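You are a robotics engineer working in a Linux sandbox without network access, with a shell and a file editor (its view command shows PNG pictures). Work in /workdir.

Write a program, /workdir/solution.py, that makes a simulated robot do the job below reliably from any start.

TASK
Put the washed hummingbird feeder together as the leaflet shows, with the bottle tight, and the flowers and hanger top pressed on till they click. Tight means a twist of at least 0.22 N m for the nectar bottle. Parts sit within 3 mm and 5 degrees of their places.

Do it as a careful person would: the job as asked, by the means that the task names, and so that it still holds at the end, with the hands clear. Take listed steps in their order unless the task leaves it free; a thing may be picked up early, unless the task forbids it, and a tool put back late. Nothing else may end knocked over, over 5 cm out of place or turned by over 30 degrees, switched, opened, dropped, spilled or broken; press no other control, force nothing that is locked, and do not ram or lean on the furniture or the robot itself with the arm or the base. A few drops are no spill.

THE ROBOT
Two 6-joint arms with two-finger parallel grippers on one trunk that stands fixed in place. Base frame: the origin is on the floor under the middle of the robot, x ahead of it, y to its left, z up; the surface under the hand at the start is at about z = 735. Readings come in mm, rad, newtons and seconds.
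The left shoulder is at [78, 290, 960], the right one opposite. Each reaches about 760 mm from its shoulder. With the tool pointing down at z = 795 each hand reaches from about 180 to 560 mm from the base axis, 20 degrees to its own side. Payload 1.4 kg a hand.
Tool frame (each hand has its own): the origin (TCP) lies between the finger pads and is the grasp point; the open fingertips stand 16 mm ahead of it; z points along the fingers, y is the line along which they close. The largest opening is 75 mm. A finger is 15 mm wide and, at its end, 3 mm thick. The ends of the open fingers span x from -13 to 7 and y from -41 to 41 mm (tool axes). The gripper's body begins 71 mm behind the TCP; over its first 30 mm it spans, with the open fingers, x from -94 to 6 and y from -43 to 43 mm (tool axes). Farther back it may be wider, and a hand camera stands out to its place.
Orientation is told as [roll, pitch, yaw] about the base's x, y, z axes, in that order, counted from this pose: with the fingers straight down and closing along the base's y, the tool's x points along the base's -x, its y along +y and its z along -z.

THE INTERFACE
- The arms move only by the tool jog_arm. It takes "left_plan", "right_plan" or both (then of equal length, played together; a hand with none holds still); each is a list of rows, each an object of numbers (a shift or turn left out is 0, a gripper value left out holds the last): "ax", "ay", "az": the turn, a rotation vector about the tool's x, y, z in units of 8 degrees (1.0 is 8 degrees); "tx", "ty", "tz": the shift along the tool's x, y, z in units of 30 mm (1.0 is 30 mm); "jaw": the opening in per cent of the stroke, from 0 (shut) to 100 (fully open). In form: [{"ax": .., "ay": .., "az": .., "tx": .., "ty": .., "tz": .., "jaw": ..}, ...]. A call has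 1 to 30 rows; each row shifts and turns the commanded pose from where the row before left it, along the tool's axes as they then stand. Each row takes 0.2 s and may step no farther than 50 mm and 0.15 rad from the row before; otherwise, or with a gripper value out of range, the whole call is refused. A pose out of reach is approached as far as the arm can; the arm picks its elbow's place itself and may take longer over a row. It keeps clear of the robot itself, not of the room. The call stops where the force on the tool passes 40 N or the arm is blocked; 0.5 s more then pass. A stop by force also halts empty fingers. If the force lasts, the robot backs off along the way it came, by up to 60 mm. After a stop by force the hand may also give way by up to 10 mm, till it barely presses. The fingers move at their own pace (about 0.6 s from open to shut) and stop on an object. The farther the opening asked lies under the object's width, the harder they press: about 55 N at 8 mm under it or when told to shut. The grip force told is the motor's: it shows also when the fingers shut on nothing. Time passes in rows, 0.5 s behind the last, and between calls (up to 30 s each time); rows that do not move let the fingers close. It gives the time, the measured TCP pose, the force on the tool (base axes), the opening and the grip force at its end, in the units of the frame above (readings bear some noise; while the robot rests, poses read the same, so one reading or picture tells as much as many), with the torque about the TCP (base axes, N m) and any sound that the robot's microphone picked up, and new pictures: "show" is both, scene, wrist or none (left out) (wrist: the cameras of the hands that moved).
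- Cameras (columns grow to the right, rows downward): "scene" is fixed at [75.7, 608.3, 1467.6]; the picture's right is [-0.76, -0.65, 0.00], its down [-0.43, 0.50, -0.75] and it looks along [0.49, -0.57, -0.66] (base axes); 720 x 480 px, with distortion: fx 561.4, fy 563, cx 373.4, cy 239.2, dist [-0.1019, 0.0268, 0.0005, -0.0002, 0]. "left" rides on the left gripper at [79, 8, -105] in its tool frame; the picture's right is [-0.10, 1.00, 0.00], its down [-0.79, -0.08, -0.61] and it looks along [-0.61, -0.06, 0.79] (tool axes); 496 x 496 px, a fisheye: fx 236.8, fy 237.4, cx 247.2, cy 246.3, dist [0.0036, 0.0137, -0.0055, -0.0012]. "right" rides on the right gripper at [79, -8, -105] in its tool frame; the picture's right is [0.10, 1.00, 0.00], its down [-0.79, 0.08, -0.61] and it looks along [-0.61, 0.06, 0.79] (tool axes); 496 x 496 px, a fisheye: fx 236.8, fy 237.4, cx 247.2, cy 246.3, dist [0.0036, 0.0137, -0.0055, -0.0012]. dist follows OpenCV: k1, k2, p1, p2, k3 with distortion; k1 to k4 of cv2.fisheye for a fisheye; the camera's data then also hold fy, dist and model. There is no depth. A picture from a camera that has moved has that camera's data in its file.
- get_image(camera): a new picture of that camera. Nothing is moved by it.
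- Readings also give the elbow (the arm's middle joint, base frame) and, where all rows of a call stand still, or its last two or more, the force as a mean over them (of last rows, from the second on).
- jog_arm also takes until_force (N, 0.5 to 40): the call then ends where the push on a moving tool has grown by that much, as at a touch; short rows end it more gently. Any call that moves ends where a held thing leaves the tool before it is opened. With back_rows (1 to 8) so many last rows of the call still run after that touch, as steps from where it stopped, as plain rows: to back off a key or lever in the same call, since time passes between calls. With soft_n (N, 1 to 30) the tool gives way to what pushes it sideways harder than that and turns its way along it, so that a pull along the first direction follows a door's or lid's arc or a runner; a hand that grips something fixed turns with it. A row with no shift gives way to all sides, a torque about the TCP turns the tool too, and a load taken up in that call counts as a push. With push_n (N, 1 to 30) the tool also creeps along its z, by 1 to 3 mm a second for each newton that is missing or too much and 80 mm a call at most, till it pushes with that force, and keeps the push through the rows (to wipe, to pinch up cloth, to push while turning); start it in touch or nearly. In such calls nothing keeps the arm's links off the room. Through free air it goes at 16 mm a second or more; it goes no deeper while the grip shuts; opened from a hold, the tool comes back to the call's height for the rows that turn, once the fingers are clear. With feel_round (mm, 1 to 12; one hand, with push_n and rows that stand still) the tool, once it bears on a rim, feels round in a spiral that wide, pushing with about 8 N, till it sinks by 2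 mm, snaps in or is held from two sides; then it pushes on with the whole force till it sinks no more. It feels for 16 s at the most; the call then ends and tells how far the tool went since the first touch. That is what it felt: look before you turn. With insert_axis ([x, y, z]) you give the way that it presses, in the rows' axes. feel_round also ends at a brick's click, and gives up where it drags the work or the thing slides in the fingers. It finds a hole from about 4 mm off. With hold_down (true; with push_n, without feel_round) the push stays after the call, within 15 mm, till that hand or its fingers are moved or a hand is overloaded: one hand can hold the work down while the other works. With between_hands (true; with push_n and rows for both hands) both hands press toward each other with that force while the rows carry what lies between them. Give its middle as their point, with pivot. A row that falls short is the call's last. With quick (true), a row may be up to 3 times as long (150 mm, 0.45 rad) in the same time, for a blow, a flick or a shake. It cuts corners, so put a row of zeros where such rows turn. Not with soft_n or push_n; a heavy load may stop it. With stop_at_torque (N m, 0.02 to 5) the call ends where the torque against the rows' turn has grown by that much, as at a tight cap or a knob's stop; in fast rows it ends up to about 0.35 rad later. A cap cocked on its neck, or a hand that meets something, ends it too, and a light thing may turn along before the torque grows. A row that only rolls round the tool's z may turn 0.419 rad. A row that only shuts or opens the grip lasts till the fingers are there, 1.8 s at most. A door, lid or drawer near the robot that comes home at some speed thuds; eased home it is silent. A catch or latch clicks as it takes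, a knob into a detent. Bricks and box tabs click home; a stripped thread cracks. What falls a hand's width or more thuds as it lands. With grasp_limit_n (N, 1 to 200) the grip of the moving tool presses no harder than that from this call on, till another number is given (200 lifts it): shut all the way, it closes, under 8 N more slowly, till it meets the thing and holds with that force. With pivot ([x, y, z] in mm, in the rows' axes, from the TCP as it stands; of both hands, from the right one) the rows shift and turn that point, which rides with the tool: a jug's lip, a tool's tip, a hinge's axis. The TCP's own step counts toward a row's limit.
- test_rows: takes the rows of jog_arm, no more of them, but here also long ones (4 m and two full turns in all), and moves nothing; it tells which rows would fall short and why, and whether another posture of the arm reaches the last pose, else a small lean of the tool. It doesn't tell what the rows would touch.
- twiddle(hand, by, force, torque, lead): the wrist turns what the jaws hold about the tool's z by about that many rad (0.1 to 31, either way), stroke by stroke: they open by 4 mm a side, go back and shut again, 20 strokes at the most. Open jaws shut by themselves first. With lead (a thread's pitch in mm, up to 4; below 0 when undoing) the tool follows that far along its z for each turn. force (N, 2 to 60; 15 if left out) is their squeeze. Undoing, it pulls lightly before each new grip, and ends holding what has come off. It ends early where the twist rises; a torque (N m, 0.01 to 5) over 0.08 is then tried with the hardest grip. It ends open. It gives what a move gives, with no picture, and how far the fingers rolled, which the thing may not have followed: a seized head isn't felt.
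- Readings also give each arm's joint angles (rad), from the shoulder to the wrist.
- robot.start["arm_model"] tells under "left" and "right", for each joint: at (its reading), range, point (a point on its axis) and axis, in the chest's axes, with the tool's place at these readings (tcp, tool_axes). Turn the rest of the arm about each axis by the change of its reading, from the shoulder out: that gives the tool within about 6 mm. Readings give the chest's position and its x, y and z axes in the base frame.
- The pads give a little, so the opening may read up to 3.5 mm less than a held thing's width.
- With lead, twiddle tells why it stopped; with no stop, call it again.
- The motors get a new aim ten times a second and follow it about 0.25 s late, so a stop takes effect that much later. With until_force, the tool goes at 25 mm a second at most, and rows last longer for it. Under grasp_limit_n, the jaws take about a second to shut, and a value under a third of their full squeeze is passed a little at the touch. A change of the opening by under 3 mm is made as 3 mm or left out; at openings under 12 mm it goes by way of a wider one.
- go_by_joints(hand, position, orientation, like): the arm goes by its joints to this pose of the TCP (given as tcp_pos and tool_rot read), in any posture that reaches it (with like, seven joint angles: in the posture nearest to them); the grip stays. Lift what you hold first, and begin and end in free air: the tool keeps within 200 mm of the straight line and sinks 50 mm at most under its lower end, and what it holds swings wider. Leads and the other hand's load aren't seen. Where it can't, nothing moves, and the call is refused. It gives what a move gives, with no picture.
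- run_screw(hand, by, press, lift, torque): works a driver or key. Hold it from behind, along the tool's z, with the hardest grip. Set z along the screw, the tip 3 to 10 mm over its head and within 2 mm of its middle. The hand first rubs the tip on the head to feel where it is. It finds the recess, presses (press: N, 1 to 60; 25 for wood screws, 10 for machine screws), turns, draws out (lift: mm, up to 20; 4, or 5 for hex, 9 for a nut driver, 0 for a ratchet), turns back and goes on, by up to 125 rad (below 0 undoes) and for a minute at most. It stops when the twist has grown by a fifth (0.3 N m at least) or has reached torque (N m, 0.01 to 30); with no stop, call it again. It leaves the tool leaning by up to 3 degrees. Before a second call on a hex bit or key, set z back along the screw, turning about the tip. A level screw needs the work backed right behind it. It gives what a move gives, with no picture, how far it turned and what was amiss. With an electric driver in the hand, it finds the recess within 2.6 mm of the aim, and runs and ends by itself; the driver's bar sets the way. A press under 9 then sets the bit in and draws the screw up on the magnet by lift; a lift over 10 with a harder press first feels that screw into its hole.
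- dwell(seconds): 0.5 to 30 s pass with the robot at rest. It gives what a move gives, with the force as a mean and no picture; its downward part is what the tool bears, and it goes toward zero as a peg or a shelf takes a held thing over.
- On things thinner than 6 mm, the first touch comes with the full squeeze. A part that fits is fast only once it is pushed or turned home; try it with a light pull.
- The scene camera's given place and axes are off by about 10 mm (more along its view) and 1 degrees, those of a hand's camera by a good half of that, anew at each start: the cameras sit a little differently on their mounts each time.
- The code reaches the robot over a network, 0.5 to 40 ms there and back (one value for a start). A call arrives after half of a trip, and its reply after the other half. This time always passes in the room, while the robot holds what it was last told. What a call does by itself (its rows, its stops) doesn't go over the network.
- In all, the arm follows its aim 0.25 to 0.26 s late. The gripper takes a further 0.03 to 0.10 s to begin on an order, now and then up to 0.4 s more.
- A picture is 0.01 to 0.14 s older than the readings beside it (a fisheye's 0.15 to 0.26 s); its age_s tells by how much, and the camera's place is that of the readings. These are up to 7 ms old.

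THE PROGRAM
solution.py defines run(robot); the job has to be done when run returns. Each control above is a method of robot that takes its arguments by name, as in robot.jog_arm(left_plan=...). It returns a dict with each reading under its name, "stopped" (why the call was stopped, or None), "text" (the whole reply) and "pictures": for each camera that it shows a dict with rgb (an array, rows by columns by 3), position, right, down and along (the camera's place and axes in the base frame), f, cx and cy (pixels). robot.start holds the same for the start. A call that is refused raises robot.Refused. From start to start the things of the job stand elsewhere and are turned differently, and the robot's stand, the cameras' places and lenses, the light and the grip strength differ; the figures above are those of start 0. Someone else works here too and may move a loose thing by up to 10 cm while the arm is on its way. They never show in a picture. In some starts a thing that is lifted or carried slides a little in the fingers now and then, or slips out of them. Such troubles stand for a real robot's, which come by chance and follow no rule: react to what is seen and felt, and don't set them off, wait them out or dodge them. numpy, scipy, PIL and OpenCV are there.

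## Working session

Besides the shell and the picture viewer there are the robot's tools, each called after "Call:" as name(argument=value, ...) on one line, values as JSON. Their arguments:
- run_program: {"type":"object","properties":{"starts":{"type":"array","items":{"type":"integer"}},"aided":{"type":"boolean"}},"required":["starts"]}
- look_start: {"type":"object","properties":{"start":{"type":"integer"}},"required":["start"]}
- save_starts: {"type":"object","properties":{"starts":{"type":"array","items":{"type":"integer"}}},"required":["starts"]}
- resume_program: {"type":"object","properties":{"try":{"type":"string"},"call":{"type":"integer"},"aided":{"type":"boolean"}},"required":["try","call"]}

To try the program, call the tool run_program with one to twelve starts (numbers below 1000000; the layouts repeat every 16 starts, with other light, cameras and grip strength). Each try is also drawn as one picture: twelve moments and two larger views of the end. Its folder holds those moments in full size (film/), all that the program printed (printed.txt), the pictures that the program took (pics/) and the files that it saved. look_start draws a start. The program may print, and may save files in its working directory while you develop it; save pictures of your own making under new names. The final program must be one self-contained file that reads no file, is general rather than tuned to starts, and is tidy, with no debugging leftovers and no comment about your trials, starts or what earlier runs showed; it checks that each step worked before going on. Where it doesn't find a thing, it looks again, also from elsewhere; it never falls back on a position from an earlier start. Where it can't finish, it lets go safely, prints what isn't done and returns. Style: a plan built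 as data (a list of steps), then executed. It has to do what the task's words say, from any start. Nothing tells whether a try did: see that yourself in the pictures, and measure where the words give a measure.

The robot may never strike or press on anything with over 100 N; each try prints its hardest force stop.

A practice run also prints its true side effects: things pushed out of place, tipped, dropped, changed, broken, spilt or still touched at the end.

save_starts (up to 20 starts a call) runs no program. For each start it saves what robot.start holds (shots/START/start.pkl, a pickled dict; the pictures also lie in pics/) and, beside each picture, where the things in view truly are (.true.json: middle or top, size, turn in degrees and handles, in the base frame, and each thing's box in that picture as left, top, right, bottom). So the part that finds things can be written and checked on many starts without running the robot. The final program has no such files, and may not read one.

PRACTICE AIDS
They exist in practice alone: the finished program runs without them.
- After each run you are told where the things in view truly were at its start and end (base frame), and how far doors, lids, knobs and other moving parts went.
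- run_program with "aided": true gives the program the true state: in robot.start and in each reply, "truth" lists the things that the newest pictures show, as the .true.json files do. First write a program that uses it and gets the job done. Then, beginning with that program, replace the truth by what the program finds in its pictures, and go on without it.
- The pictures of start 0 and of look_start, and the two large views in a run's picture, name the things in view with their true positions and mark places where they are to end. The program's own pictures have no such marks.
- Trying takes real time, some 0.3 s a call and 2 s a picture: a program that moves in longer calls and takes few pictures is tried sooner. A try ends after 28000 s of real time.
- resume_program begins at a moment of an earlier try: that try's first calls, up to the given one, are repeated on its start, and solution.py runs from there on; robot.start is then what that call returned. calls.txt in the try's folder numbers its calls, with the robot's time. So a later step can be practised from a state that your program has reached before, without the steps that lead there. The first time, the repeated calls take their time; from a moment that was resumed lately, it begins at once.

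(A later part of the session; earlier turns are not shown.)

```bash
cd /workdir; cat dev/src/f_plan.py dev/src/h_start.py
```

```text
from g_find import *  # dev
# ---------------------------------------------------------------------------
# Choosing grips and ways
# ---------------------------------------------------------------------------

# Where a part can be pinched: the middle, the width, the closing axis (None: any level one),
# how far the fingertips may pass the middle, and the cost of that pinch.
Pinch = namedtuple("Pinch", "middle width axis depths cost")
PINCHES = {
    "dish": [Pinch(42 * Z, 21.8, None, (10, 14), 0)],
    "perch": [Pinch(8.5 * Z, 15.9, Y, (2, 3.5, 5), 0), Pinch(10.5 * Z, 15.9, X, (1.5, 3), 1.5), Pinch(7.5 * Z, 15, Z, (2, 5), 1),
              Pinch((29.1, 0, 3.4), 37.4, Y, (1.5,), 4), Pinch((29.1, 12, 3.4), 6.8, X, (1.5,), 5), Pinch((29.1, -12, 3.4), 6.8, X, (1.5,), 5)],
    "cover": [Pinch(17 * Z, 38, None, (1, 2.5, 4), 0)],
    "flower": [Pinch(14 * Z, 28.3, None, (3, 5, 7), 0), Pinch(5 * Z, 18, None, (1.5, 3, 4.5), 0.5)],
    "bottle": [Pinch(98 * Z, 55, None, (10, 16), 0), Pinch(72 * Z, 55, None, (10, 16), 0.3)],
    "hanger": [Pinch(4.5 * Z, 55, None, (0, 1, 2.5), 0)],
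}
# How a part can be let go on flat ground: axis and angle of its tilt, the tilt that it falls to, the cost.
DROPS = {
    "perch": [(Y, 0, 0, 0), (Y, -20, 0, 1), (Y, 20, 0, 1), (X, -20, 0, 1), (X, 20, 0, 1), (Y, -90, -90, 1), (Y, -110, -90, 2)],
    "cover": [(Y, 0, 0, 0)],
    "flower": [(Y, 0, 0, 0), (Y, 65, 65, 0.5), (Y, 90, 65, 1), (Y, 98, 65, 1.5), (Y, 105, 65, 3)],
    "bottle": [(Y, 0, 0, 1), (Y, 90, 90, 1)],
    "hanger": [(Y, 0, 0, 0), (Y, 30, 0, 1), (Y, 55, 0, 2)],
}
Grips = namedtuple("Grips", "poses widths costs")
Leg = namedtuple("Leg", "cost arm pick put width goal")  # tool poses; goal is None where the part is set down on the way
SLACK = 14  # how much wider than a part the fingers open
LIFT = 30.0
REGRIP = 3.0  # the cost of setting a part down on the way
SITE_RADIUS = 122.0
TURNS = {**FOLD, "dish": 1}  # like positions that are as good as each other


@lru_cache(None)
def grips(kind):
    """Tool poses in the part's frame, but for those that its symmetry repeats."""
    rows = []
    for pinch in PINCHES[kind]:
        axes = about(2, rad(np.arange(0, 360 / TURNS[kind], 15))) @ Y if pinch.axis is None else [pinch.axis, -pinch.axis]
        for y, depth in itertools.product(axes, pinch.depths):
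            z = -Z if abs(y[2]) < 0.5 else X
            R = np.c_[np.cross(y, z), y, z] @ about(1, rad(np.arange(0, 360, 5)))
            poses = frame(R, pinch.middle - R @ [1 - 0.5 * depth, 0, TIP - depth])
            room = SHAPES[kind].distance(apply(poses, hand_skin(int(pinch.width) + 5))).min(1)
            cost = pinch.cost + 0.6 * (1 - depth / max(pinch.depths))
            rows += [(T, pinch.width, cost) for T in poses[room > 1]]
    return Grips(*map(np.array, zip(*rows)))


def spins(kind, pose):
    """The poses that look like this one; for a round part, one of them has its y axis level."""
    first = np.arctan2(pose[2, 1], pose[2, 0]) if kind in ROUND else 0
    return pose @ frame(about(2, first + 2 * np.pi * np.arange(TURNS[kind]) / TURNS[kind]))


def strain(arm, poses):
    """What it costs the arm to be near its limits; infinite beyond them."""
    q = inverse(shift(-arm.root - arm.flaws[12:]) @ poses) - arm.flaws[:6]
    free = np.minimum(q - LOWEST, HIGHEST - q).min(-1)
    free[free > 0.05] = arm.leeway(q[free > 0.05])
    cost = 12 * np.maximum(0.3 - free, 0) + 3 * np.maximum(1.0 - q[..., 2], 0) ** 2 + 0.3 * q[..., 4] ** 2 + 0.05 * q[..., 5] ** 2
    return np.where(free > 0.05, cost, np.inf)


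def crowding(room):
    """What it costs the hand to have so little room; infinite where it has none."""
    return np.where(room > 1.2, 0.3 * np.maximum(4 - room, 0) + 0.04 * np.maximum(12 - room, 0), np.inf)


def backed(poses, by=LIFT):
    """Where a hand comes from to reach these poses."""
    return shift(by * unit(Z - poses[..., :3, 2])) @ poses


def rough_effort(arm, kind, poses, ground, hover=None):
    """For each pose of a part on bare ground and each grip, the arm's strain and the hand's height over the ground.

    With hover, the hand comes straight down from that height."""
    options = grips(kind)
    heights = np.einsum("ni,gij->ngj", poses[:, 2], options.poses)
    room = np.zeros(heights.shape[:2])
    for width in np.unique(options.widths):
        points, g = hand_skin(int(width + SLACK)), options.widths == width
        room[:, g] = (heights[:, g, :3] @ points[ConvexHull(points).vertices].T).min(-1) + heights[:, g, 3] - np.reshape(ground, (-1, 1))
    n, g = np.nonzero(room > 1.2)
    tools, cost = poses[n] @ options.poses[g], np.full(room.shape, np.inf)
    cost[n, g] = strain(arm, tools) + 0.3 * strain(arm, backed(tools) if hover is None else shift(Z * hover) @ tools)
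    return cost, room


def effort(world, arm, kind, poses, ignore, hover=None):
    """What it costs to have the hand on a part amid everything else, for each of its poses and each grip."""
    options, cost = grips(kind), rough_effort(arm, kind, poses, TABLE_TOP, hover)[0]
    for back, slack, weight in ((0, SLACK, 1), (0, 3, 0), (12, SLACK, 0)):
        for width in np.unique(options.widths):
            pairs = np.argwhere((cost < np.inf) & (options.widths == width))
            for first in range(0, len(pairs), 200):
                n, g = pairs[first:first + 200].T
                room = world.room(backed(poses[n] @ options.poses[g], back), hand_skin(int(width + slack)), ignore, most=12)
                cost[n, g] += crowding(room if weight else np.where(room > 1.2, 12, 0))
    n, g = np.nonzero(cost < np.inf)
    if len(n):
        cost[n, g] += 2.5 * (world.room(poses[n] @ options.poses[g], GAZE, ignore, most=1) < 0)
    return cost


def elbow_room(world, part, p):
    """How far a part, with its middle over these points, is from the others and from the mat's edge."""
    room = abs(world.off_mat(p)) + 12
    for other in world.parts:
        if other is not part:
            room = np.minimum(room, norm((p - other.middle)[:, :2], axis=1) - other.shape.radius)
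    return room - part.shape.radius


def free_spots(world, part):
    """Places to set a part down: between the arms, and near and far for each of them."""
    p = np.mgrid[300:640:10, -440:441:10, :1].reshape(3, -1).T.astype(float)
    p[:, 2] = world.ground(p)
    room = np.minimum(elbow_room(world, part, p), norm(p - world.site[:3, 3], axis=1) - SITE_RADIUS + 25 - part.shape.radius)
    wishes = [(320, 0), (330, 240), (330, -240), (500, 270), (500, -270)]
    costs = [norm(p[:, :2] - wish, axis=1) + 3 * np.maximum(45 - room, 0) + 1e4 * (room < 15) for wish in wishes]
    return np.unique([p[cost.argmin()] for cost in costs if cost.min() < 1e4], axis=0)


def stops(world, part):
    """Ways to set a part down: its pose when let go, the cost, which rest it comes to, and whether that is the same."""
    kind, rows = part.kind, []
    for spot, (axis, tilt, rest, cost), yaw in itertools.product(free_spots(world, part), DROPS[kind], range(0, 360, 15)):
        for spin in (0, 180) if kind in ROUND and tilt else (0,):
            R = about(2, rad(yaw)) @ rot(axis * rad(tilt)) @ about(2, rad(spin))
            at = np.r_[-(R @ part.shape.middle)[:2], -(part.shape.corners @ R[2]).min()]
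            rows.append((frame(R, spot + at), cost, (*spot, rest, yaw * (rest != 0 or kind not in ROUND)), tilt == rest))
    poses, costs, rests, stays = map(np.array, zip(*rows))
    return poses, costs, np.unique(rests, axis=0, return_inverse=True)[1].ravel(), stays


def plan_leg(world, arms, part, goals=(), hover=LIFT, shake=0.0):
    """The first move on the cheapest way of a part to one of the goals; with no goals, to any free spot.

    shake varies the costs, so that another try takes another grip."""
    kind, options = part.kind, grips(part.kind)
    own = options.costs + shake * np.random.default_rng(int(1000 * shake)).random(len(options.costs))
    sources = spins(kind, part.pose)
    ends = np.array([pose for goal in goals for pose in spins(kind, goal)]).reshape(-1, 4, 4)
    picks = {arm: effort(world, arm, kind, sources, [part]) + own for arm in arms}
    if min(cost.min() for cost in picks.values()) == np.inf:
        return None
    puts = {arm: effort(world, arm, kind, ends, world.carried(part), hover) + 0.035 * np.degrees(np.arccos(-options.poses[:, 2, 2])) for arm in arms}
    exact = {arm: np.ones(len(ends), bool) for arm in arms}

    def cheapest():
        while True:
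            totals = np.array([picks[arm].min(0) + puts[arm].min(0, initial=np.inf) for arm in arms])
            a, g = np.unravel_index(totals.argmin(), totals.shape)
            if totals[a, g] == np.inf:
                return None
            arm = arms[a]
            n = puts[arm][:, g].argmin()
            if exact[arm][n]:
                goal = n // TURNS[kind] if n < len(goals) * TURNS[kind] else None
                return Leg(totals[a, g], arm, sources[picks[arm][:, g].argmin()] @ options.poses[g], ends[n] @ options.poses[g], options.widths[g], goal)
            puts[arm][n], exact[arm][n] = effort(world, arm, kind, ends[n:n + 1], [part])[0] + costs[n - len(ends)], True

    leg = cheapest()
    if kind not in DROPS or (leg and leg.cost < 1.5 * REGRIP):
        return leg
    poses, costs, rests, stays = stops(world, part)
    there = {}
    for arm in arms:
        cost, room = rough_effort(arm, kind, poses, world.ground(poses[:, :3, 3]))
        there[arm] = cost + crowding(room)
    onward = np.full(rests.max() + 1, np.inf)  # the cost from each rest on
    for _ in range(3):
        for arm in arms:
            finish = np.vstack([puts[arm], there[arm] + (costs + onward[rests])[:, None]]).min(0)
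            np.minimum.at(onward, rests[stays], REGRIP + (there[arm][stays] + own + finish).min(1))
    costs = costs + (onward[rests] if len(goals) else 0)
    ends = np.concatenate([ends, poses])
    for arm in arms:
        puts[arm], exact[arm] = np.vstack([puts[arm], there[arm] + costs[:, None]]), np.r_[exact[arm], np.zeros(len(poses), bool)]
    return cheapest()


def drag_way(world, part):
    """Shifts, cell by cell, that take a part a stretch toward a free place within easy reach."""
    cell = 5.0
    p = part.middle + np.mgrid[-50:51, -70:71, :1].reshape(3, -1).T * cell
    p = p[world.ground(p) <= world.ground(part.middle)]
    room = np.minimum(elbow_room(world, part, p), LEAFLET.distance(apply(inv(world.mat), p)) - part.shape.radius)
    far = world.stretch(p)
    toll = 1 + 0.3 * np.maximum(22 - room, 0) + 0.1 * np.maximum(far - 690, 0)
    links = KDTree(p).sparse_distance_matrix(KDTree(p), 2.3 * cell).multiply(toll)
    start = norm(p - part.middle, axis=1).argmin()
    cost, before = dijkstra(links, indices=start, return_predecessors=True)
    cost += 20 * (np.maximum(abs(far - 450) - 150, 0) + np.maximum(32 - room, 0) + np.maximum(25 - norm(p - p[start], axis=1), 0))
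    way = [cost.argmin()]
    while way[0] != start:
        way.insert(0, before[way[0]])
    way = p[way] - p[start]
    return way[np.cumprod(norm(way, axis=1) < 80) > 0]


def crown(part):
    """The middle of what is highest on a part."""
    p = apply(part.pose, part.shape.corners)
    top = p[p[:, 2] > p[:, 2].max() - 0.08 * part.shape.radius]
    return np.r_[(top.min(0) + top.max(0))[:2] / 2, p[:, 2].max()]


def plan_drag(world, part, way):
    """The arm, its pose with a corner of the shut fingertips on the part's crown, and the loose parts in its way or sight."""
    tips = box((-4.3, 6), (-2.5, 2.5), (TIP,))
    azimuth, lean, roll = rad(np.array(np.meshgrid(range(-20, 21, 10), np.arange(35, 63, 2.5), (-65, -55, -45, 45, 55, 65))).reshape(3, -1))
    others = [other for other in world.loose() if other is not part and norm(other.middle - part.middle) < 300]
    points, found = np.vstack([hand_skin(0), GAZE]), []
    for arm in world.arms:
        R = upright(azimuth + np.arctan2(*(part.middle - arm.root)[1::-1]), lean, roll)
        p = apply(frame(R), tips)
        poses = frame(R, crown(part) - p[np.arange(len(p)), p[..., 2].argmin(1)])
        along = [shift(move - 4 * Z) @ poses for move in way[[0, len(way) // 2, -1]]]
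        cost = strain(arm, shift(Z * 25) @ poses) + 3 * lean + 6 * abs(roll) + world.shake * world.rng.random(len(poses))
        cost += sum(strain(arm, T) + crowding(world.room(T, hand_skin(0), world.loose())) for T in along)
        for k in np.argsort(cost)[:60]:
            swept = np.vstack([apply(T[k], points) for T in along])
            blocking = [other for other in others if other.shape.distance(apply(inv(other.pose), swept)).min() < 4]
            found.append((cost[k] + 8 * len(blocking), arm, poses[k], blocking))
    cost, arm, pose, blocking = min(found, key=lambda option: option[0])
    log("drag", part.kind, part.middle, arm.name, cost, way[-1], angle(pose[:3, 2], -Z), pose[:3, 0], arm.joints(pose).round(2).tolist(), [b.kind for b in blocking])  # dev
    if cost == np.inf:
        raise Mishap(f"the {part.kind} is out of reach")
    return arm, pose, blocking


def resting_place(world, arm):
    """The best pose in which to set the held part down, with the grip as it is."""
    part = arm.held
    if part is world.dish:
        poses = world.site @ frame(about(2, rad(np.arange(0, 360, 15))))
        costs = np.zeros(len(poses))
    else:
        poses, costs = stops(world, part)[:2]
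        poses, costs = np.concatenate([spins(part.kind, pose) for pose in poses]), np.repeat(costs, TURNS[part.kind])
    tools = poses @ inv(arm.in_hand)
    costs = costs + strain(arm, tools) + strain(arm, shift(Z * 20) @ tools)
    for k in np.argsort(costs)[:3000]:
        if costs[k] < np.inf and world.room(tools[k:k + 1], hand_skin(round(arm.width + SLACK)), world.feeder + [part])[0] > 1:
            return poses[k]
    raise Mishap(f"there is no place for the {part.kind}")


def raised(arm, q, rise, pull):
    """Joint angles for the hand higher up and nearer to the shoulder; where they are out of reach, the shoulder alone lifts it."""
    T = arm.tool(q)
    straight = arm.joints(shift(Z * rise + pull * unit((arm.root - T[:3, 3]) * [1, 1, 0])) @ T)
    return next((p for p in (straight, q - np.eye(6)[1] * rise / 400) if rise > 0 and arm.leeway(p) > min(arm.leeway(q), 0.03)), q)


def route(world, arm, goal):
    """Joint angles that take the hand, and what it holds, to the goal clear of everything."""
    ends, points, carried = np.array([arm.q, arm.joints(goal)]), hand_skin(round(arm.width)), []
    if arm.held:
        carried = world.carried(arm.held)
        points = np.vstack([points, *(apply(arm.in_hand @ inv(arm.held.pose) @ part.pose, part_skin(part.kind)) for part in carried)])
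    tools = arm.tool(ends)
    rooms = world.room(tools, points, carried)
    lead = (tools[:, 2, 3] - tools[:, 2, 3].min()) * (rooms > 24)  # an end that is high and free needs less of a rise
    best, most = None, -np.inf
    for rise, pull in ((0, 0), (30, 0), (30, 20), (70, 10), (70, 50), (130, 30), (130, 90), (190, 120)):
        first, last = (raised(arm, q, rise - ahead, pull) for q, ahead in zip(ends, lead))
        legs = ((ends[0], first, 18), (first, last, 30), (last, ends[1], 18))
        path = np.vstack([sweep(a, b, pace) for a, b, pace in legs if pace == 30 or (a != b).any()])
        checked = np.vstack([(np.vstack([arm.q, path[:-1]]) + path) / 2, path])
        poses = arm.tool(checked)
        need = np.min([room + 0.25 * norm(gap(T, poses) * [1, 1, 1, 100, 100, 100], axis=1) for room, T in zip(rooms, tools)], 0) - 3
        room = world.room(poses, points, carried)
        spare = (room - np.minimum(need, 22)).min()
        if spare > most and (room > np.minimum(need - 6, 6)).all() and arm.leeway(checked).min() > min(arm.leeway(ends[0]), 0) - 0.03:
            best, most = path, spare
        if most > 0:
            break
    if best is None:
        raise Mishap("there is no clear way")
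    return best


def home(arm):
    return frame(DOWN, (240, 450 * arm.side, 975))


def is_home(arm):
    return norm(gap(arm.pose, home(arm))[:3]) < 40


def go(world, arm, goal):
    """Takes the hand to the goal, with the other one out of the way."""
    for each in sorted(world.arms, key=lambda each: each is arm):
        if each.adrift and world.room(each.pose[None], hand_skin(round(each.width)), [each.held])[0] > 10:
            each.anchor()
        if each is arm or not is_home(each):
            each.travel(route(world, each, goal if each is arm else home(each)))
from f_plan import *  # dev
# ---------------------------------------------------------------------------
# Getting to know the arms: each looks at the dish from many postures
# ---------------------------------------------------------------------------


def find_mount(arm, picture):
    """Corrects the camera's place on the hand by where it sees the open fingers."""
    lever = np.eye(6)
    lever[:3, 3:] = np.cross(np.eye(3), arm.mount[:3, 3])
    fit = best_fit([View(picture, arm.mount)], make_hand(round(arm.width)), np.eye(4), lever @ spread(5, 0.5) @ lever.T, 8)
    if fit.score > 0.5:
        arm.mount = inv(fit.pose) @ arm.mount
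    log("mount", arm.name, fit.score, gap(np.eye(4), fit.pose))  # dev


def search_dish(view, doubt):
    """The dish's pose, sought all over the middle of the table; doubt is the camera's error in degrees."""
    starts = [shift(x, y, MAT_TOP) @ turn(Z * rad(yaw)) for x in range(410, 720, 70) for y in range(-280, 281, 70) for yaw in (0, 30)]
    fit = max((fit_shape([view], SHAPES["dish"], T, spread((25, 25, 6 * doubt), (doubt, doubt, 10))) for T in starts), key=lambda f: f.score)
    log("search", fit.score, fit.count, fit.pose[:3, 3])  # dev
    if fit.score > 0.33 and fit.count > 100:
        return frame(about(2, heading(fit.pose)), (*fit.pose[:2, 3], MAT_TOP))


def find_dish(robot, world):
    picture = robot.get_image(camera="scene")["pictures"]["scene"]
    dish = search_dish(View(picture, camera_pose(picture)), 0.8)
    for y, arm in itertools.product((150, 0, 250), world.arms):
        if dish is None:
            go(world, arm, frame(upright(rad(-25 * arm.side), rad(35)), (430, y * arm.side, 970)))
            dish = search_dish(arm.look(), 3)
    if dish is None:
        raise Mishap("the dish was not found")
    world.dish.pose, world.mat = dish, shift(dish[:3, 3] - 50 * X)


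def vantages(world, arm, count):
    """Tool poses from which the camera sees the dish, as unlike in the joints as can be, the most ordinary first."""
    low = max(world.floor, MAT_TOP) + 40
    place = world.rng.uniform((270, -170, low), (620, 430, low + 130), (40000, 3)) * (1, arm.side, 1)
    azimuth, lean, roll = world.rng.uniform((-0.7, -0.2, -np.pi), (0.7, 1, np.pi), (len(place), 3)).T
    T = frame(upright(azimuth + np.arctan2(*(place - arm.root).T[1::-1]), lean, roll), place)
    eye = T @ arm.mount
    seen = apply(inv(eye), [world.dish.middle])[:, 0]
    good = (abs(unit(seen)[:, 0]) < 0.45) & (abs(unit(seen)[:, 1] + 0.45) < 0.17) & (seen[:, 2] > 150)
    good &= (unit(eye[:, :3, 3] - world.dish.middle)[:, 2] > 0.5) & (arm.leeway(arm.joints(T)) > 0.15)
    T = T[good][np.argsort(np.maximum(norm(seen[good], axis=1), 340), kind="stable")[:500]]
    T = T[world.room(T, hand_skin(75)) > 20]
    q = arm.joints(T) * [2.5, 2, 2, 1.5, 1.5, 0.7]
    chosen = [np.argmin(norm(q - np.median(q, 0), axis=1))] if len(T) else []
    while 0 < len(chosen) < count:
        chosen.append(np.argmax(norm(q[:, None] - q[chosen], axis=2).min(1)))
    order = chosen[:1]
    while left := [k for k in chosen if k not in order]:
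        order.append(min(left, key=lambda k: norm(q[k] - q[order[-1]])))
    return T[order]


def solve_flaws(arm, mount, rounds):
    """Sets the arm's flaws so that all sightings (joint angles, dish from the camera) of each round agree.

    The first round's dish fixes the frame; a later one may lie a little off. Gives its pose and the worst misfit."""
    q, seen, number = map(np.array, zip(*[(*sighting, k) for k, (_, sightings) in enumerate(rounds) for sighting in sightings]))
    noise = np.repeat([1, rad(0.3)], 3) * np.maximum(norm(seen[:, :3, 3], axis=1, keepdims=True) / 300, 1)

    def unpack(x):
        moves = np.r_[0, 0, 0, x[21:]].reshape(-1, 3) @ np.diag([6, 6, 0, 0, 0, rad(2)])[[0, 1, 5]]
        dishes = np.array([nudge(dish, move) for (dish, _), move in zip(rounds, moves)])
        return USUAL_FLAWS + x[:15] * FLAW_SPREAD, nudge(np.eye(4), x[15:21] * np.repeat([0.7, rad(0.3)], 3)) @ mount, dishes

    def misfit(x):
        flaws, camera, dishes = unpack(x)
        return np.r_[(gap(dishes[number], arm.tool(q, flaws) @ camera @ seen) / noise).ravel(), x]

    result = least_squares(misfit, np.zeros(18 + 3 * len(rounds)), loss="soft_l1")
    arm.flaws, arm.mount, dishes = unpack(result.x)
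    S["res"] = result.fun[:6 * len(q)].reshape(-1, 6)  # dev
    return dishes[-1], abs(result.fun[:6 * len(q)]).max()


def calibrate(world, arm):
    """Adds a round of sightings of the dish, where it now stands, to what is known of the arm."""
    before = arm.flaws, arm.mount
    dish = frame(about(2, heading(world.dish.pose)), (*world.dish.pose[:2, 3], MAT_TOP))
    sightings, found, worst = [], dish, 0
    arm.jaws(WIDEST)
    for pose in vantages(world, arm, 8):
        with suppress(Mishap):
            go(world, arm, pose)
        view = arm.look()
        screen(view, world, world.dish)
        doubt = (spread(20, 4), 30) if len(sightings) < 3 and not arm.rounds else (spread(8, 2), 10)
        fit = best_fit([view], SHAPES["dish"], found, *doubt)
        log("  sighting", fit.score, fit.count, gap(found, fit.pose), round(norm(view.pose[:3, 3] - dish[:3, 3])))  # dev
        if fit.score > 0.4 and fit.count > 200:
            sightings.append((arm.q, inv(view.pose) @ fit.pose))
            found, worst = solve_flaws(arm, before[1], arm.rounds + [(dish, sightings)])
    log("flaws", arm.name, len(sightings), worst, str(S["res"].std(0)), str(np.degrees(arm.flaws[:6])), arm.flaws[12:], gap(dish, found))  # dev
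    if len(sightings) < 5 or worst > 7:
        arm.flaws, arm.mount = before
        raise Mishap(f"the {arm.name} hand's sightings of the dish do not agree")
    arm.rounds.append((dish, sightings))
    world.put(world.dish, found)
```

```bash
cd /workdir; cat dev/src/i_look.py dev/src/k_job.py
```

```text
from h_start import *  # dev
# ---------------------------------------------------------------------------
# Looking: over the table, at one part, at what a hand holds, at the feeder
# ---------------------------------------------------------------------------

# Hand places for a look over the table: x, y to the arm's side, z, azimuth to that side, lean.
LOOKOUTS = [(330, 400, 935, 10, 15), (520, 400, 935, 10, 35), (510, 110, 935, -20, 35), (330, 110, 935, -25, 15)]
FAR_LOOKOUTS = [(630, 250, 860, 0, 40), (610, 420, 860, 10, 40)]


def lookouts(arm, places, middle, rng=None):
    for place in places:
        x, y, z, azimuth, lean = place + (rng.uniform(-1, 1, 5) * (40, 90, 0, 30, 8) if rng else np.zeros(5))
        pose = frame(upright(rad(azimuth * arm.side), rad(lean)), (x, middle + y * arm.side, z))
        while arm.leeway(arm.joints(pose)) < 0.08 and pose[0, 3] > 250:
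            pose = shift(10 * unit((arm.root - pose[:3, 3]) * [1, 1, 0])) @ pose
        yield pose


def survey(world):
    """Finds the mat and the parts, with both hands' cameras from above."""
    views, dish = [], world.dish.pose
    grey = apply(dish, np.mgrid[-120:121:8, -120:121:8, :1].reshape(3, -1).T)
    for arm in world.arms[::-1]:
        own = []
        for pose in lookouts(arm, LOOKOUTS, dish[1, 3]):
            with suppress(Mishap):
                go(world, arm, pose)
            own.append(arm.look())
        colours = [view.sample(view.rgb, view.project(grey[view.sees(grey)])[None])[0] for view in own if view.sees(grey).any()]
        arm.white = np.median(np.vstack(colours), axis=0)
        for view in own:
            view.balance(arm.white)
        views += own
    world.mat, world.floor = find_mat(views, dish), TABLE_TOP
    for view in views:
        take_stock(world, view, recheck=world.loose())
    world.missed = apply(world.mat, (MAT_HALF[0], 0, 0))
    seek(world, LOOKS)
    log("mat", world.mat[:3, 3], np.degrees(heading(world.mat)), missing(world))  # dev


def missing(world):
    return [kind for kind, looks in LOOKS.items() if sum(part.kind == kind for part in world.parts) < looks.count]


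def seek(world, kinds):
    """Looks from new places, beginning near where a part was last missed, until no part of these kinds is missing."""
    places = [(arm, pose) for arm in world.arms for pose in lookouts(arm, LOOKOUTS + FAR_LOOKOUTS, world.mat[1, 3], world.rng)]
    near = world.missed
    while places and set(kinds) & set(missing(world)):
        arm, pose = places.pop(int(np.argmin([norm((pose[:3, 3] - near)[:2]) for _, pose in places])))
        if world.room(pose[None], hand_skin(75))[0] > 20:
            arm.jaws(WIDEST)
            go(world, arm, pose)
            take_stock(world, arm.look())


def look_at(world, arm, part):
    """Sees a loose part afresh, and what lies round it; tells whether it is still there."""
    part.merit, view = -np.inf, arm.look()
    take_stock(world, view, recheck=[part])
    if part.merit == -np.inf:
        screen(view, world, part)
        fit = best_fit([view], part.shape, part.pose, spread(6, 4) + spread(0, (0, 0, 20 * (part.kind in ROUND)), part.pose), 12)
        log("  by edges", part.kind, fit.score, fit.count, gap(part.pose, fit.pose))  # dev
        if fit.score > 0.42 and fit.count > 60:
            note(world, Part(part.kind, fit.pose, fit.score - 0.3), view.pose[:3, 3])
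        elif view.sees(apply(part.pose, grains(part.kind)[0])).mean() < 0.5:
            raise Mishap(f"the {part.kind} is hidden")
        else:
            world.forget(part)
    return part in world.parts


def see(world, arm, part):
    """Sees the feeder or a loose part afresh."""
    if part is world.dish:
        see_feeder(world, arm.look(), part)
    elif not look_at(world, arm, part):
        raise Mishap(f"the {part.kind} is gone from its place")


def sight_line(view, part):
    """Axes whose z runs from the camera to the part."""
    return swing(Z, unit(part.middle - view.pose[:3, 3]))


def follow_part(world, view, part, axes):
    """Brings a part's pose up to date. One view hardly tells its distance, so that is kept unless it has plainly slid."""
    screen(view, world, part)
    spin = spread(0, (0, 0, 12 * (part.kind in ROUND)), part.pose)
    near = best_fit([view], part.shape, part.pose, spread((1.5, 1.5, 0.15), 2, sight_line(view, part)) + spin, 3)
    far = best_fit([view], part.shape, part.pose, spread((4, 1, 4), (2, 10, 2), axes) + 4 * spin, 5)
    fit = far if far.score > near.score + 0.1 and far.count > max(0.6 * near.count, 40) else near
    log("    follow", part.kind, near.score, far.score, near.count, gap(part.pose, fit.pose))  # dev
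    if fit.score < 0.25:
        raise Mishap(f"the {part.kind} is not where it should be")
    part.pose = fit.pose


def see_closely(world, arm, part):
    """Refines the pose of the feeder or a loose part that the fingers are near."""
    view = arm.look()
    if part is world.dish:
        see_feeder(world, view, part)
    else:
        follow_part(world, view, part, arm.pose)
    sketch(view, [(part.shape, part.pose)], "close")  # dev


def see_held(world, arm, view):
    arm.held.pose = arm.pose @ arm.in_hand
    follow_part(world, view, arm.held, arm.pose)
    arm.in_hand = inv(arm.pose) @ arm.held.pose


def see_feeder(world, view, base, spun=False):
    """Brings the feeder's pose up to date, and that of one of its parts with the most care."""
    screen(view, world, *world.feeder)
    whole = Shape.joined([(part.shape, inv(base.pose) @ part.pose) for part in world.feeder])
    fit = best_fit([view], whole, base.pose, spread(3, (0.7, 0.7, 15 if spun else 2)), 8 if spun else 4)
    if fit.score < 0.4:
        starts = [shift(x, y, 0) @ base.pose @ turn(Z * rad(yaw))
                  for x, y in itertools.product((-70, -35, 0, 35, 70), repeat=2) for yaw in (0, 25, -25)]
        fit = max([fit] + [fit_shape([view], whole, T, spread((15, 15, 3), (1, 1, 10))) for T in starts], key=lambda f: f.score)
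    log("    feeder", fit.score, fit.count, gap(base.pose, fit.pose))  # dev
    if fit.score < 0.3:
        raise Mishap("the feeder is not where it should be")
    world.put(base, fit.pose)
    if len(world.feeder) > 1:
        screen(view, world, base)
        fine = fit_shape([view], base.shape, base.pose, spread(0.5, (0.2, 0.2, 0.5)), search=False)
        log("    fine", fine.score, fine.count, gap(base.pose, fine.pose))  # dev
        if fine.score > 0.4:
            world.put(base, fine.pose)
from j_hands import *  # dev
# ---------------------------------------------------------------------------
# The job
# ---------------------------------------------------------------------------

FAR = 670.0  # parts farther out than this are dragged nearer first


def burdens(world, part):
    """The loose parts that lie over a part."""
    raised = apply(shift(np.outer((8, 16, 24, 32), Z)) @ part.pose, part_skin(part.kind)).reshape(-1, 3)
    return [other for other in world.loose() if other is not part and other.shape.distance(apply(inv(other.pose), raised)).min() < 1.5]


def move(world, part, goals=(), seats=(), hover=LIFT, first=True):
    """Takes a part one leg on its way, or else what lies over it; tells whether there was a way."""
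    if first and any(move(world, other, first=False) for other in burdens(world, part)):
        return True
    if part.failures > 2 or world.stretch(part.middle) > FAR:
        return False
    leg = plan_leg(world, world.arms, part, goals, hover, world.shake)
    if leg:
        log("leg", part.kind, part.middle, part.tilt, leg.arm.name, leg.cost, leg.goal, leg.put[:3, 3], angle(leg.pick[:3, 2], -Z), angle(leg.put[:3, 2], -Z))  # dev
        pose = leg.put @ inv(leg.pick) @ part.pose
        part.failures += 1
        take(world, leg, part)
        part.failures = 0
        pose = aligned(part.kind, pose, leg.put @ leg.arm.in_hand)
        if seats and leg.goal is not None:
            fit_on(world, leg.arm, seats[leg.goal], pose)
        else:
            set_down(world, leg.arm, pose)
    return bool(leg)


def fetch(world, part, first=True):
    """Drags a part that cannot be pinched where it lies, or first shifts what is in the way of that."""
    way = drag_way(world, part)
    arm, pose, blocking = plan_drag(world, part, way)
    if not blocking:
        part.failures = 0
        drag(world, arm, part, pose, way)
    elif not any(move(world, other) for other in blocking):
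        if not first:
            raise Mishap(f"the {part.kind} is hemmed in")
        fetch(world, blocking[0], False)


def in_the_way(world, place):
    """The loose parts that the feeder needs the room of, if it stands at the place."""
    return [part for part in world.loose() if norm((apply(part.pose, part.shape.corners) - place)[:, :2], axis=1).min() < SITE_RADIUS]


def choose_site(world):
    """A place between the arms, at the mat's near edge, with few parts in the way."""
    sites = [world.mat @ shift(72 - MAT_HALF[0], y, 0) for y in np.arange(-200, 201, 5)]
    middle = np.mean([arm.root + arm.flaws[12:] for arm in world.arms], axis=0)
    return min(sites, key=lambda T: len(in_the_way(world, T[:3, 3])) + ((T[1, 3] - middle[1]) / 45) ** 2)


def handy_pegs(world, dish):
    """The free pegs that point toward the robot, if the dish had this pose."""
    return [k for k in world.free_seats("perch") if (dish @ turn(Z * k * np.pi / 3))[0, 0] < -0.4]


def dish_is_ready(world):
    there = norm(gap(world.dish.pose, world.site)[:3]) < 30
    return not world.free_seats("perch") or (there and handy_pegs(world, world.dish.pose))


def set_dish(world):
    """Stands the dish at the site, with free pegs toward the robot."""
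    for part in in_the_way(world, world.site[:3, 3]):
        if move(world, part):
            return
    goals = [world.site @ turn(Z * rad(30 + 60 * k)) for k in range(6)]
    most = max(len(handy_pegs(world, goal)) for goal in goals)
    if not move(world, world.dish, [goal for goal in goals if len(handy_pegs(world, goal)) == most]):
        fetch(world, world.dish)


def install(world, kind):
    """Brings one part of the kind onto the feeder, or nearer to that."""
    if not world.loose(kind):
        seek(world, [kind])
    for part in in_the_way(world, world.dish.pose[:3, 3]):
        if part.kind != kind and move(world, part):
            return
    numbers = handy_pegs(world, world.dish.pose) if kind == "perch" else world.free_seats(kind)
    seats = [(kind, number) for number in numbers]
    parts = sorted(world.loose(kind), key=lambda part: norm(part.middle - world.dish.middle))
    if not parts:
        raise Mishap(f"no {kind} is to be seen")
    if not any(move(world, part, [world.seat(*seat) for seat in seats], seats, JOINTS[kind].ledge + 24) for part in parts):
        fetch(world, parts[0])


def recover(world):
    """Has both hands empty and clear of the parts."""
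    for arm in world.arms:
        if arm.held and arm.width > 5:
            lift(arm, 40)
            set_down(world, arm, resting_place(world, arm))
        elif arm.held or world.room(arm.pose[None], hand_skin(round(arm.width)))[0] < 8:
            world.forget(arm.held)
            let_go(world, arm)


def get_to_know(world):
    """Calibrates the arms on the dish where it first stands, and takes stock of the table."""
    world.floor = UNSEEN
    for arm in world.arms:
        arm.rounds = []
        go(world, arm, home(arm))
    find_dish(world.arms[0].robot, world)
    for arm in world.arms:
        calibrate(world, arm)
    survey(world)
    world.site = choose_site(world)
    world.surveyed = True


def fine_tune(world):
    """Calibrates an arm again, in the low postures in which it is to work."""
    calibrate(world, min((arm for arm in world.arms if len(arm.rounds) < 2), key=is_home))


Step = namedtuple("Step", "name done act tries")


def fitting(name, kind, tries):
    return Step(name, lambda world: not world.free_seats(kind), lambda world: install(world, kind), tries)


PLAN = [
    Step("find the parts", lambda world: world.surveyed, get_to_know, 4),
    Step("set the dish ready", dish_is_ready, set_dish, 20),
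    Step("tune the arms to the work", lambda world: all(len(arm.rounds) > 1 for arm in world.arms), fine_tune, 6),
    fitting("put the six perches on their pegs", "perch", 40),
    fitting("put the cover on the dish", "cover", 12),
    fitting("click the six flowers onto the cover", "flower", 50),
    fitting("set the bottle on the post", "bottle", 15),
    Step("screw the bottle tight", lambda world: world.tight, tighten, 30),
    fitting("click the hanger top onto the bottle", "hanger", 15),
]


def execute(world):
    """Always works on the first step that is not done, until none is left or one has used up its tries."""
    left = {step.name: step.tries for step in PLAN}
    while step := next((step for step in PLAN if not step.done(world)), None):
        if not left[step.name]:
            break
        left[step.name] -= 1
        checkpoint(world, step.name)  # dev
        try:
            recover(world)
            step.act(world)
            world.shake = 0.0
        except Mishap as mishap:
            print(f"{step.name}: {mishap}")
            log("MISHAP", mishap)  # dev
            world.shake += 0.4


def withdraw(world):
    """Lets go of everything and takes both hands home."""
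    for arm in world.arms * 3:
        with suppress(Mishap):
            recover(world)
        with suppress(Mishap):
            if arm.held:
                let_go(world, arm)
            if not is_home(arm):
                lift(arm, 20)
                go(world, arm, home(arm))


def run(robot):
    world = World([Arm(robot, name) for name in ("left", "right")])
    for arm in world.arms:
        find_mount(arm, robot.start["pictures"][arm.name])
    execute(world)
    withdraw(world)
    for step in PLAN:
        if not step.done(world):
            print("Not done:", step.name)
```

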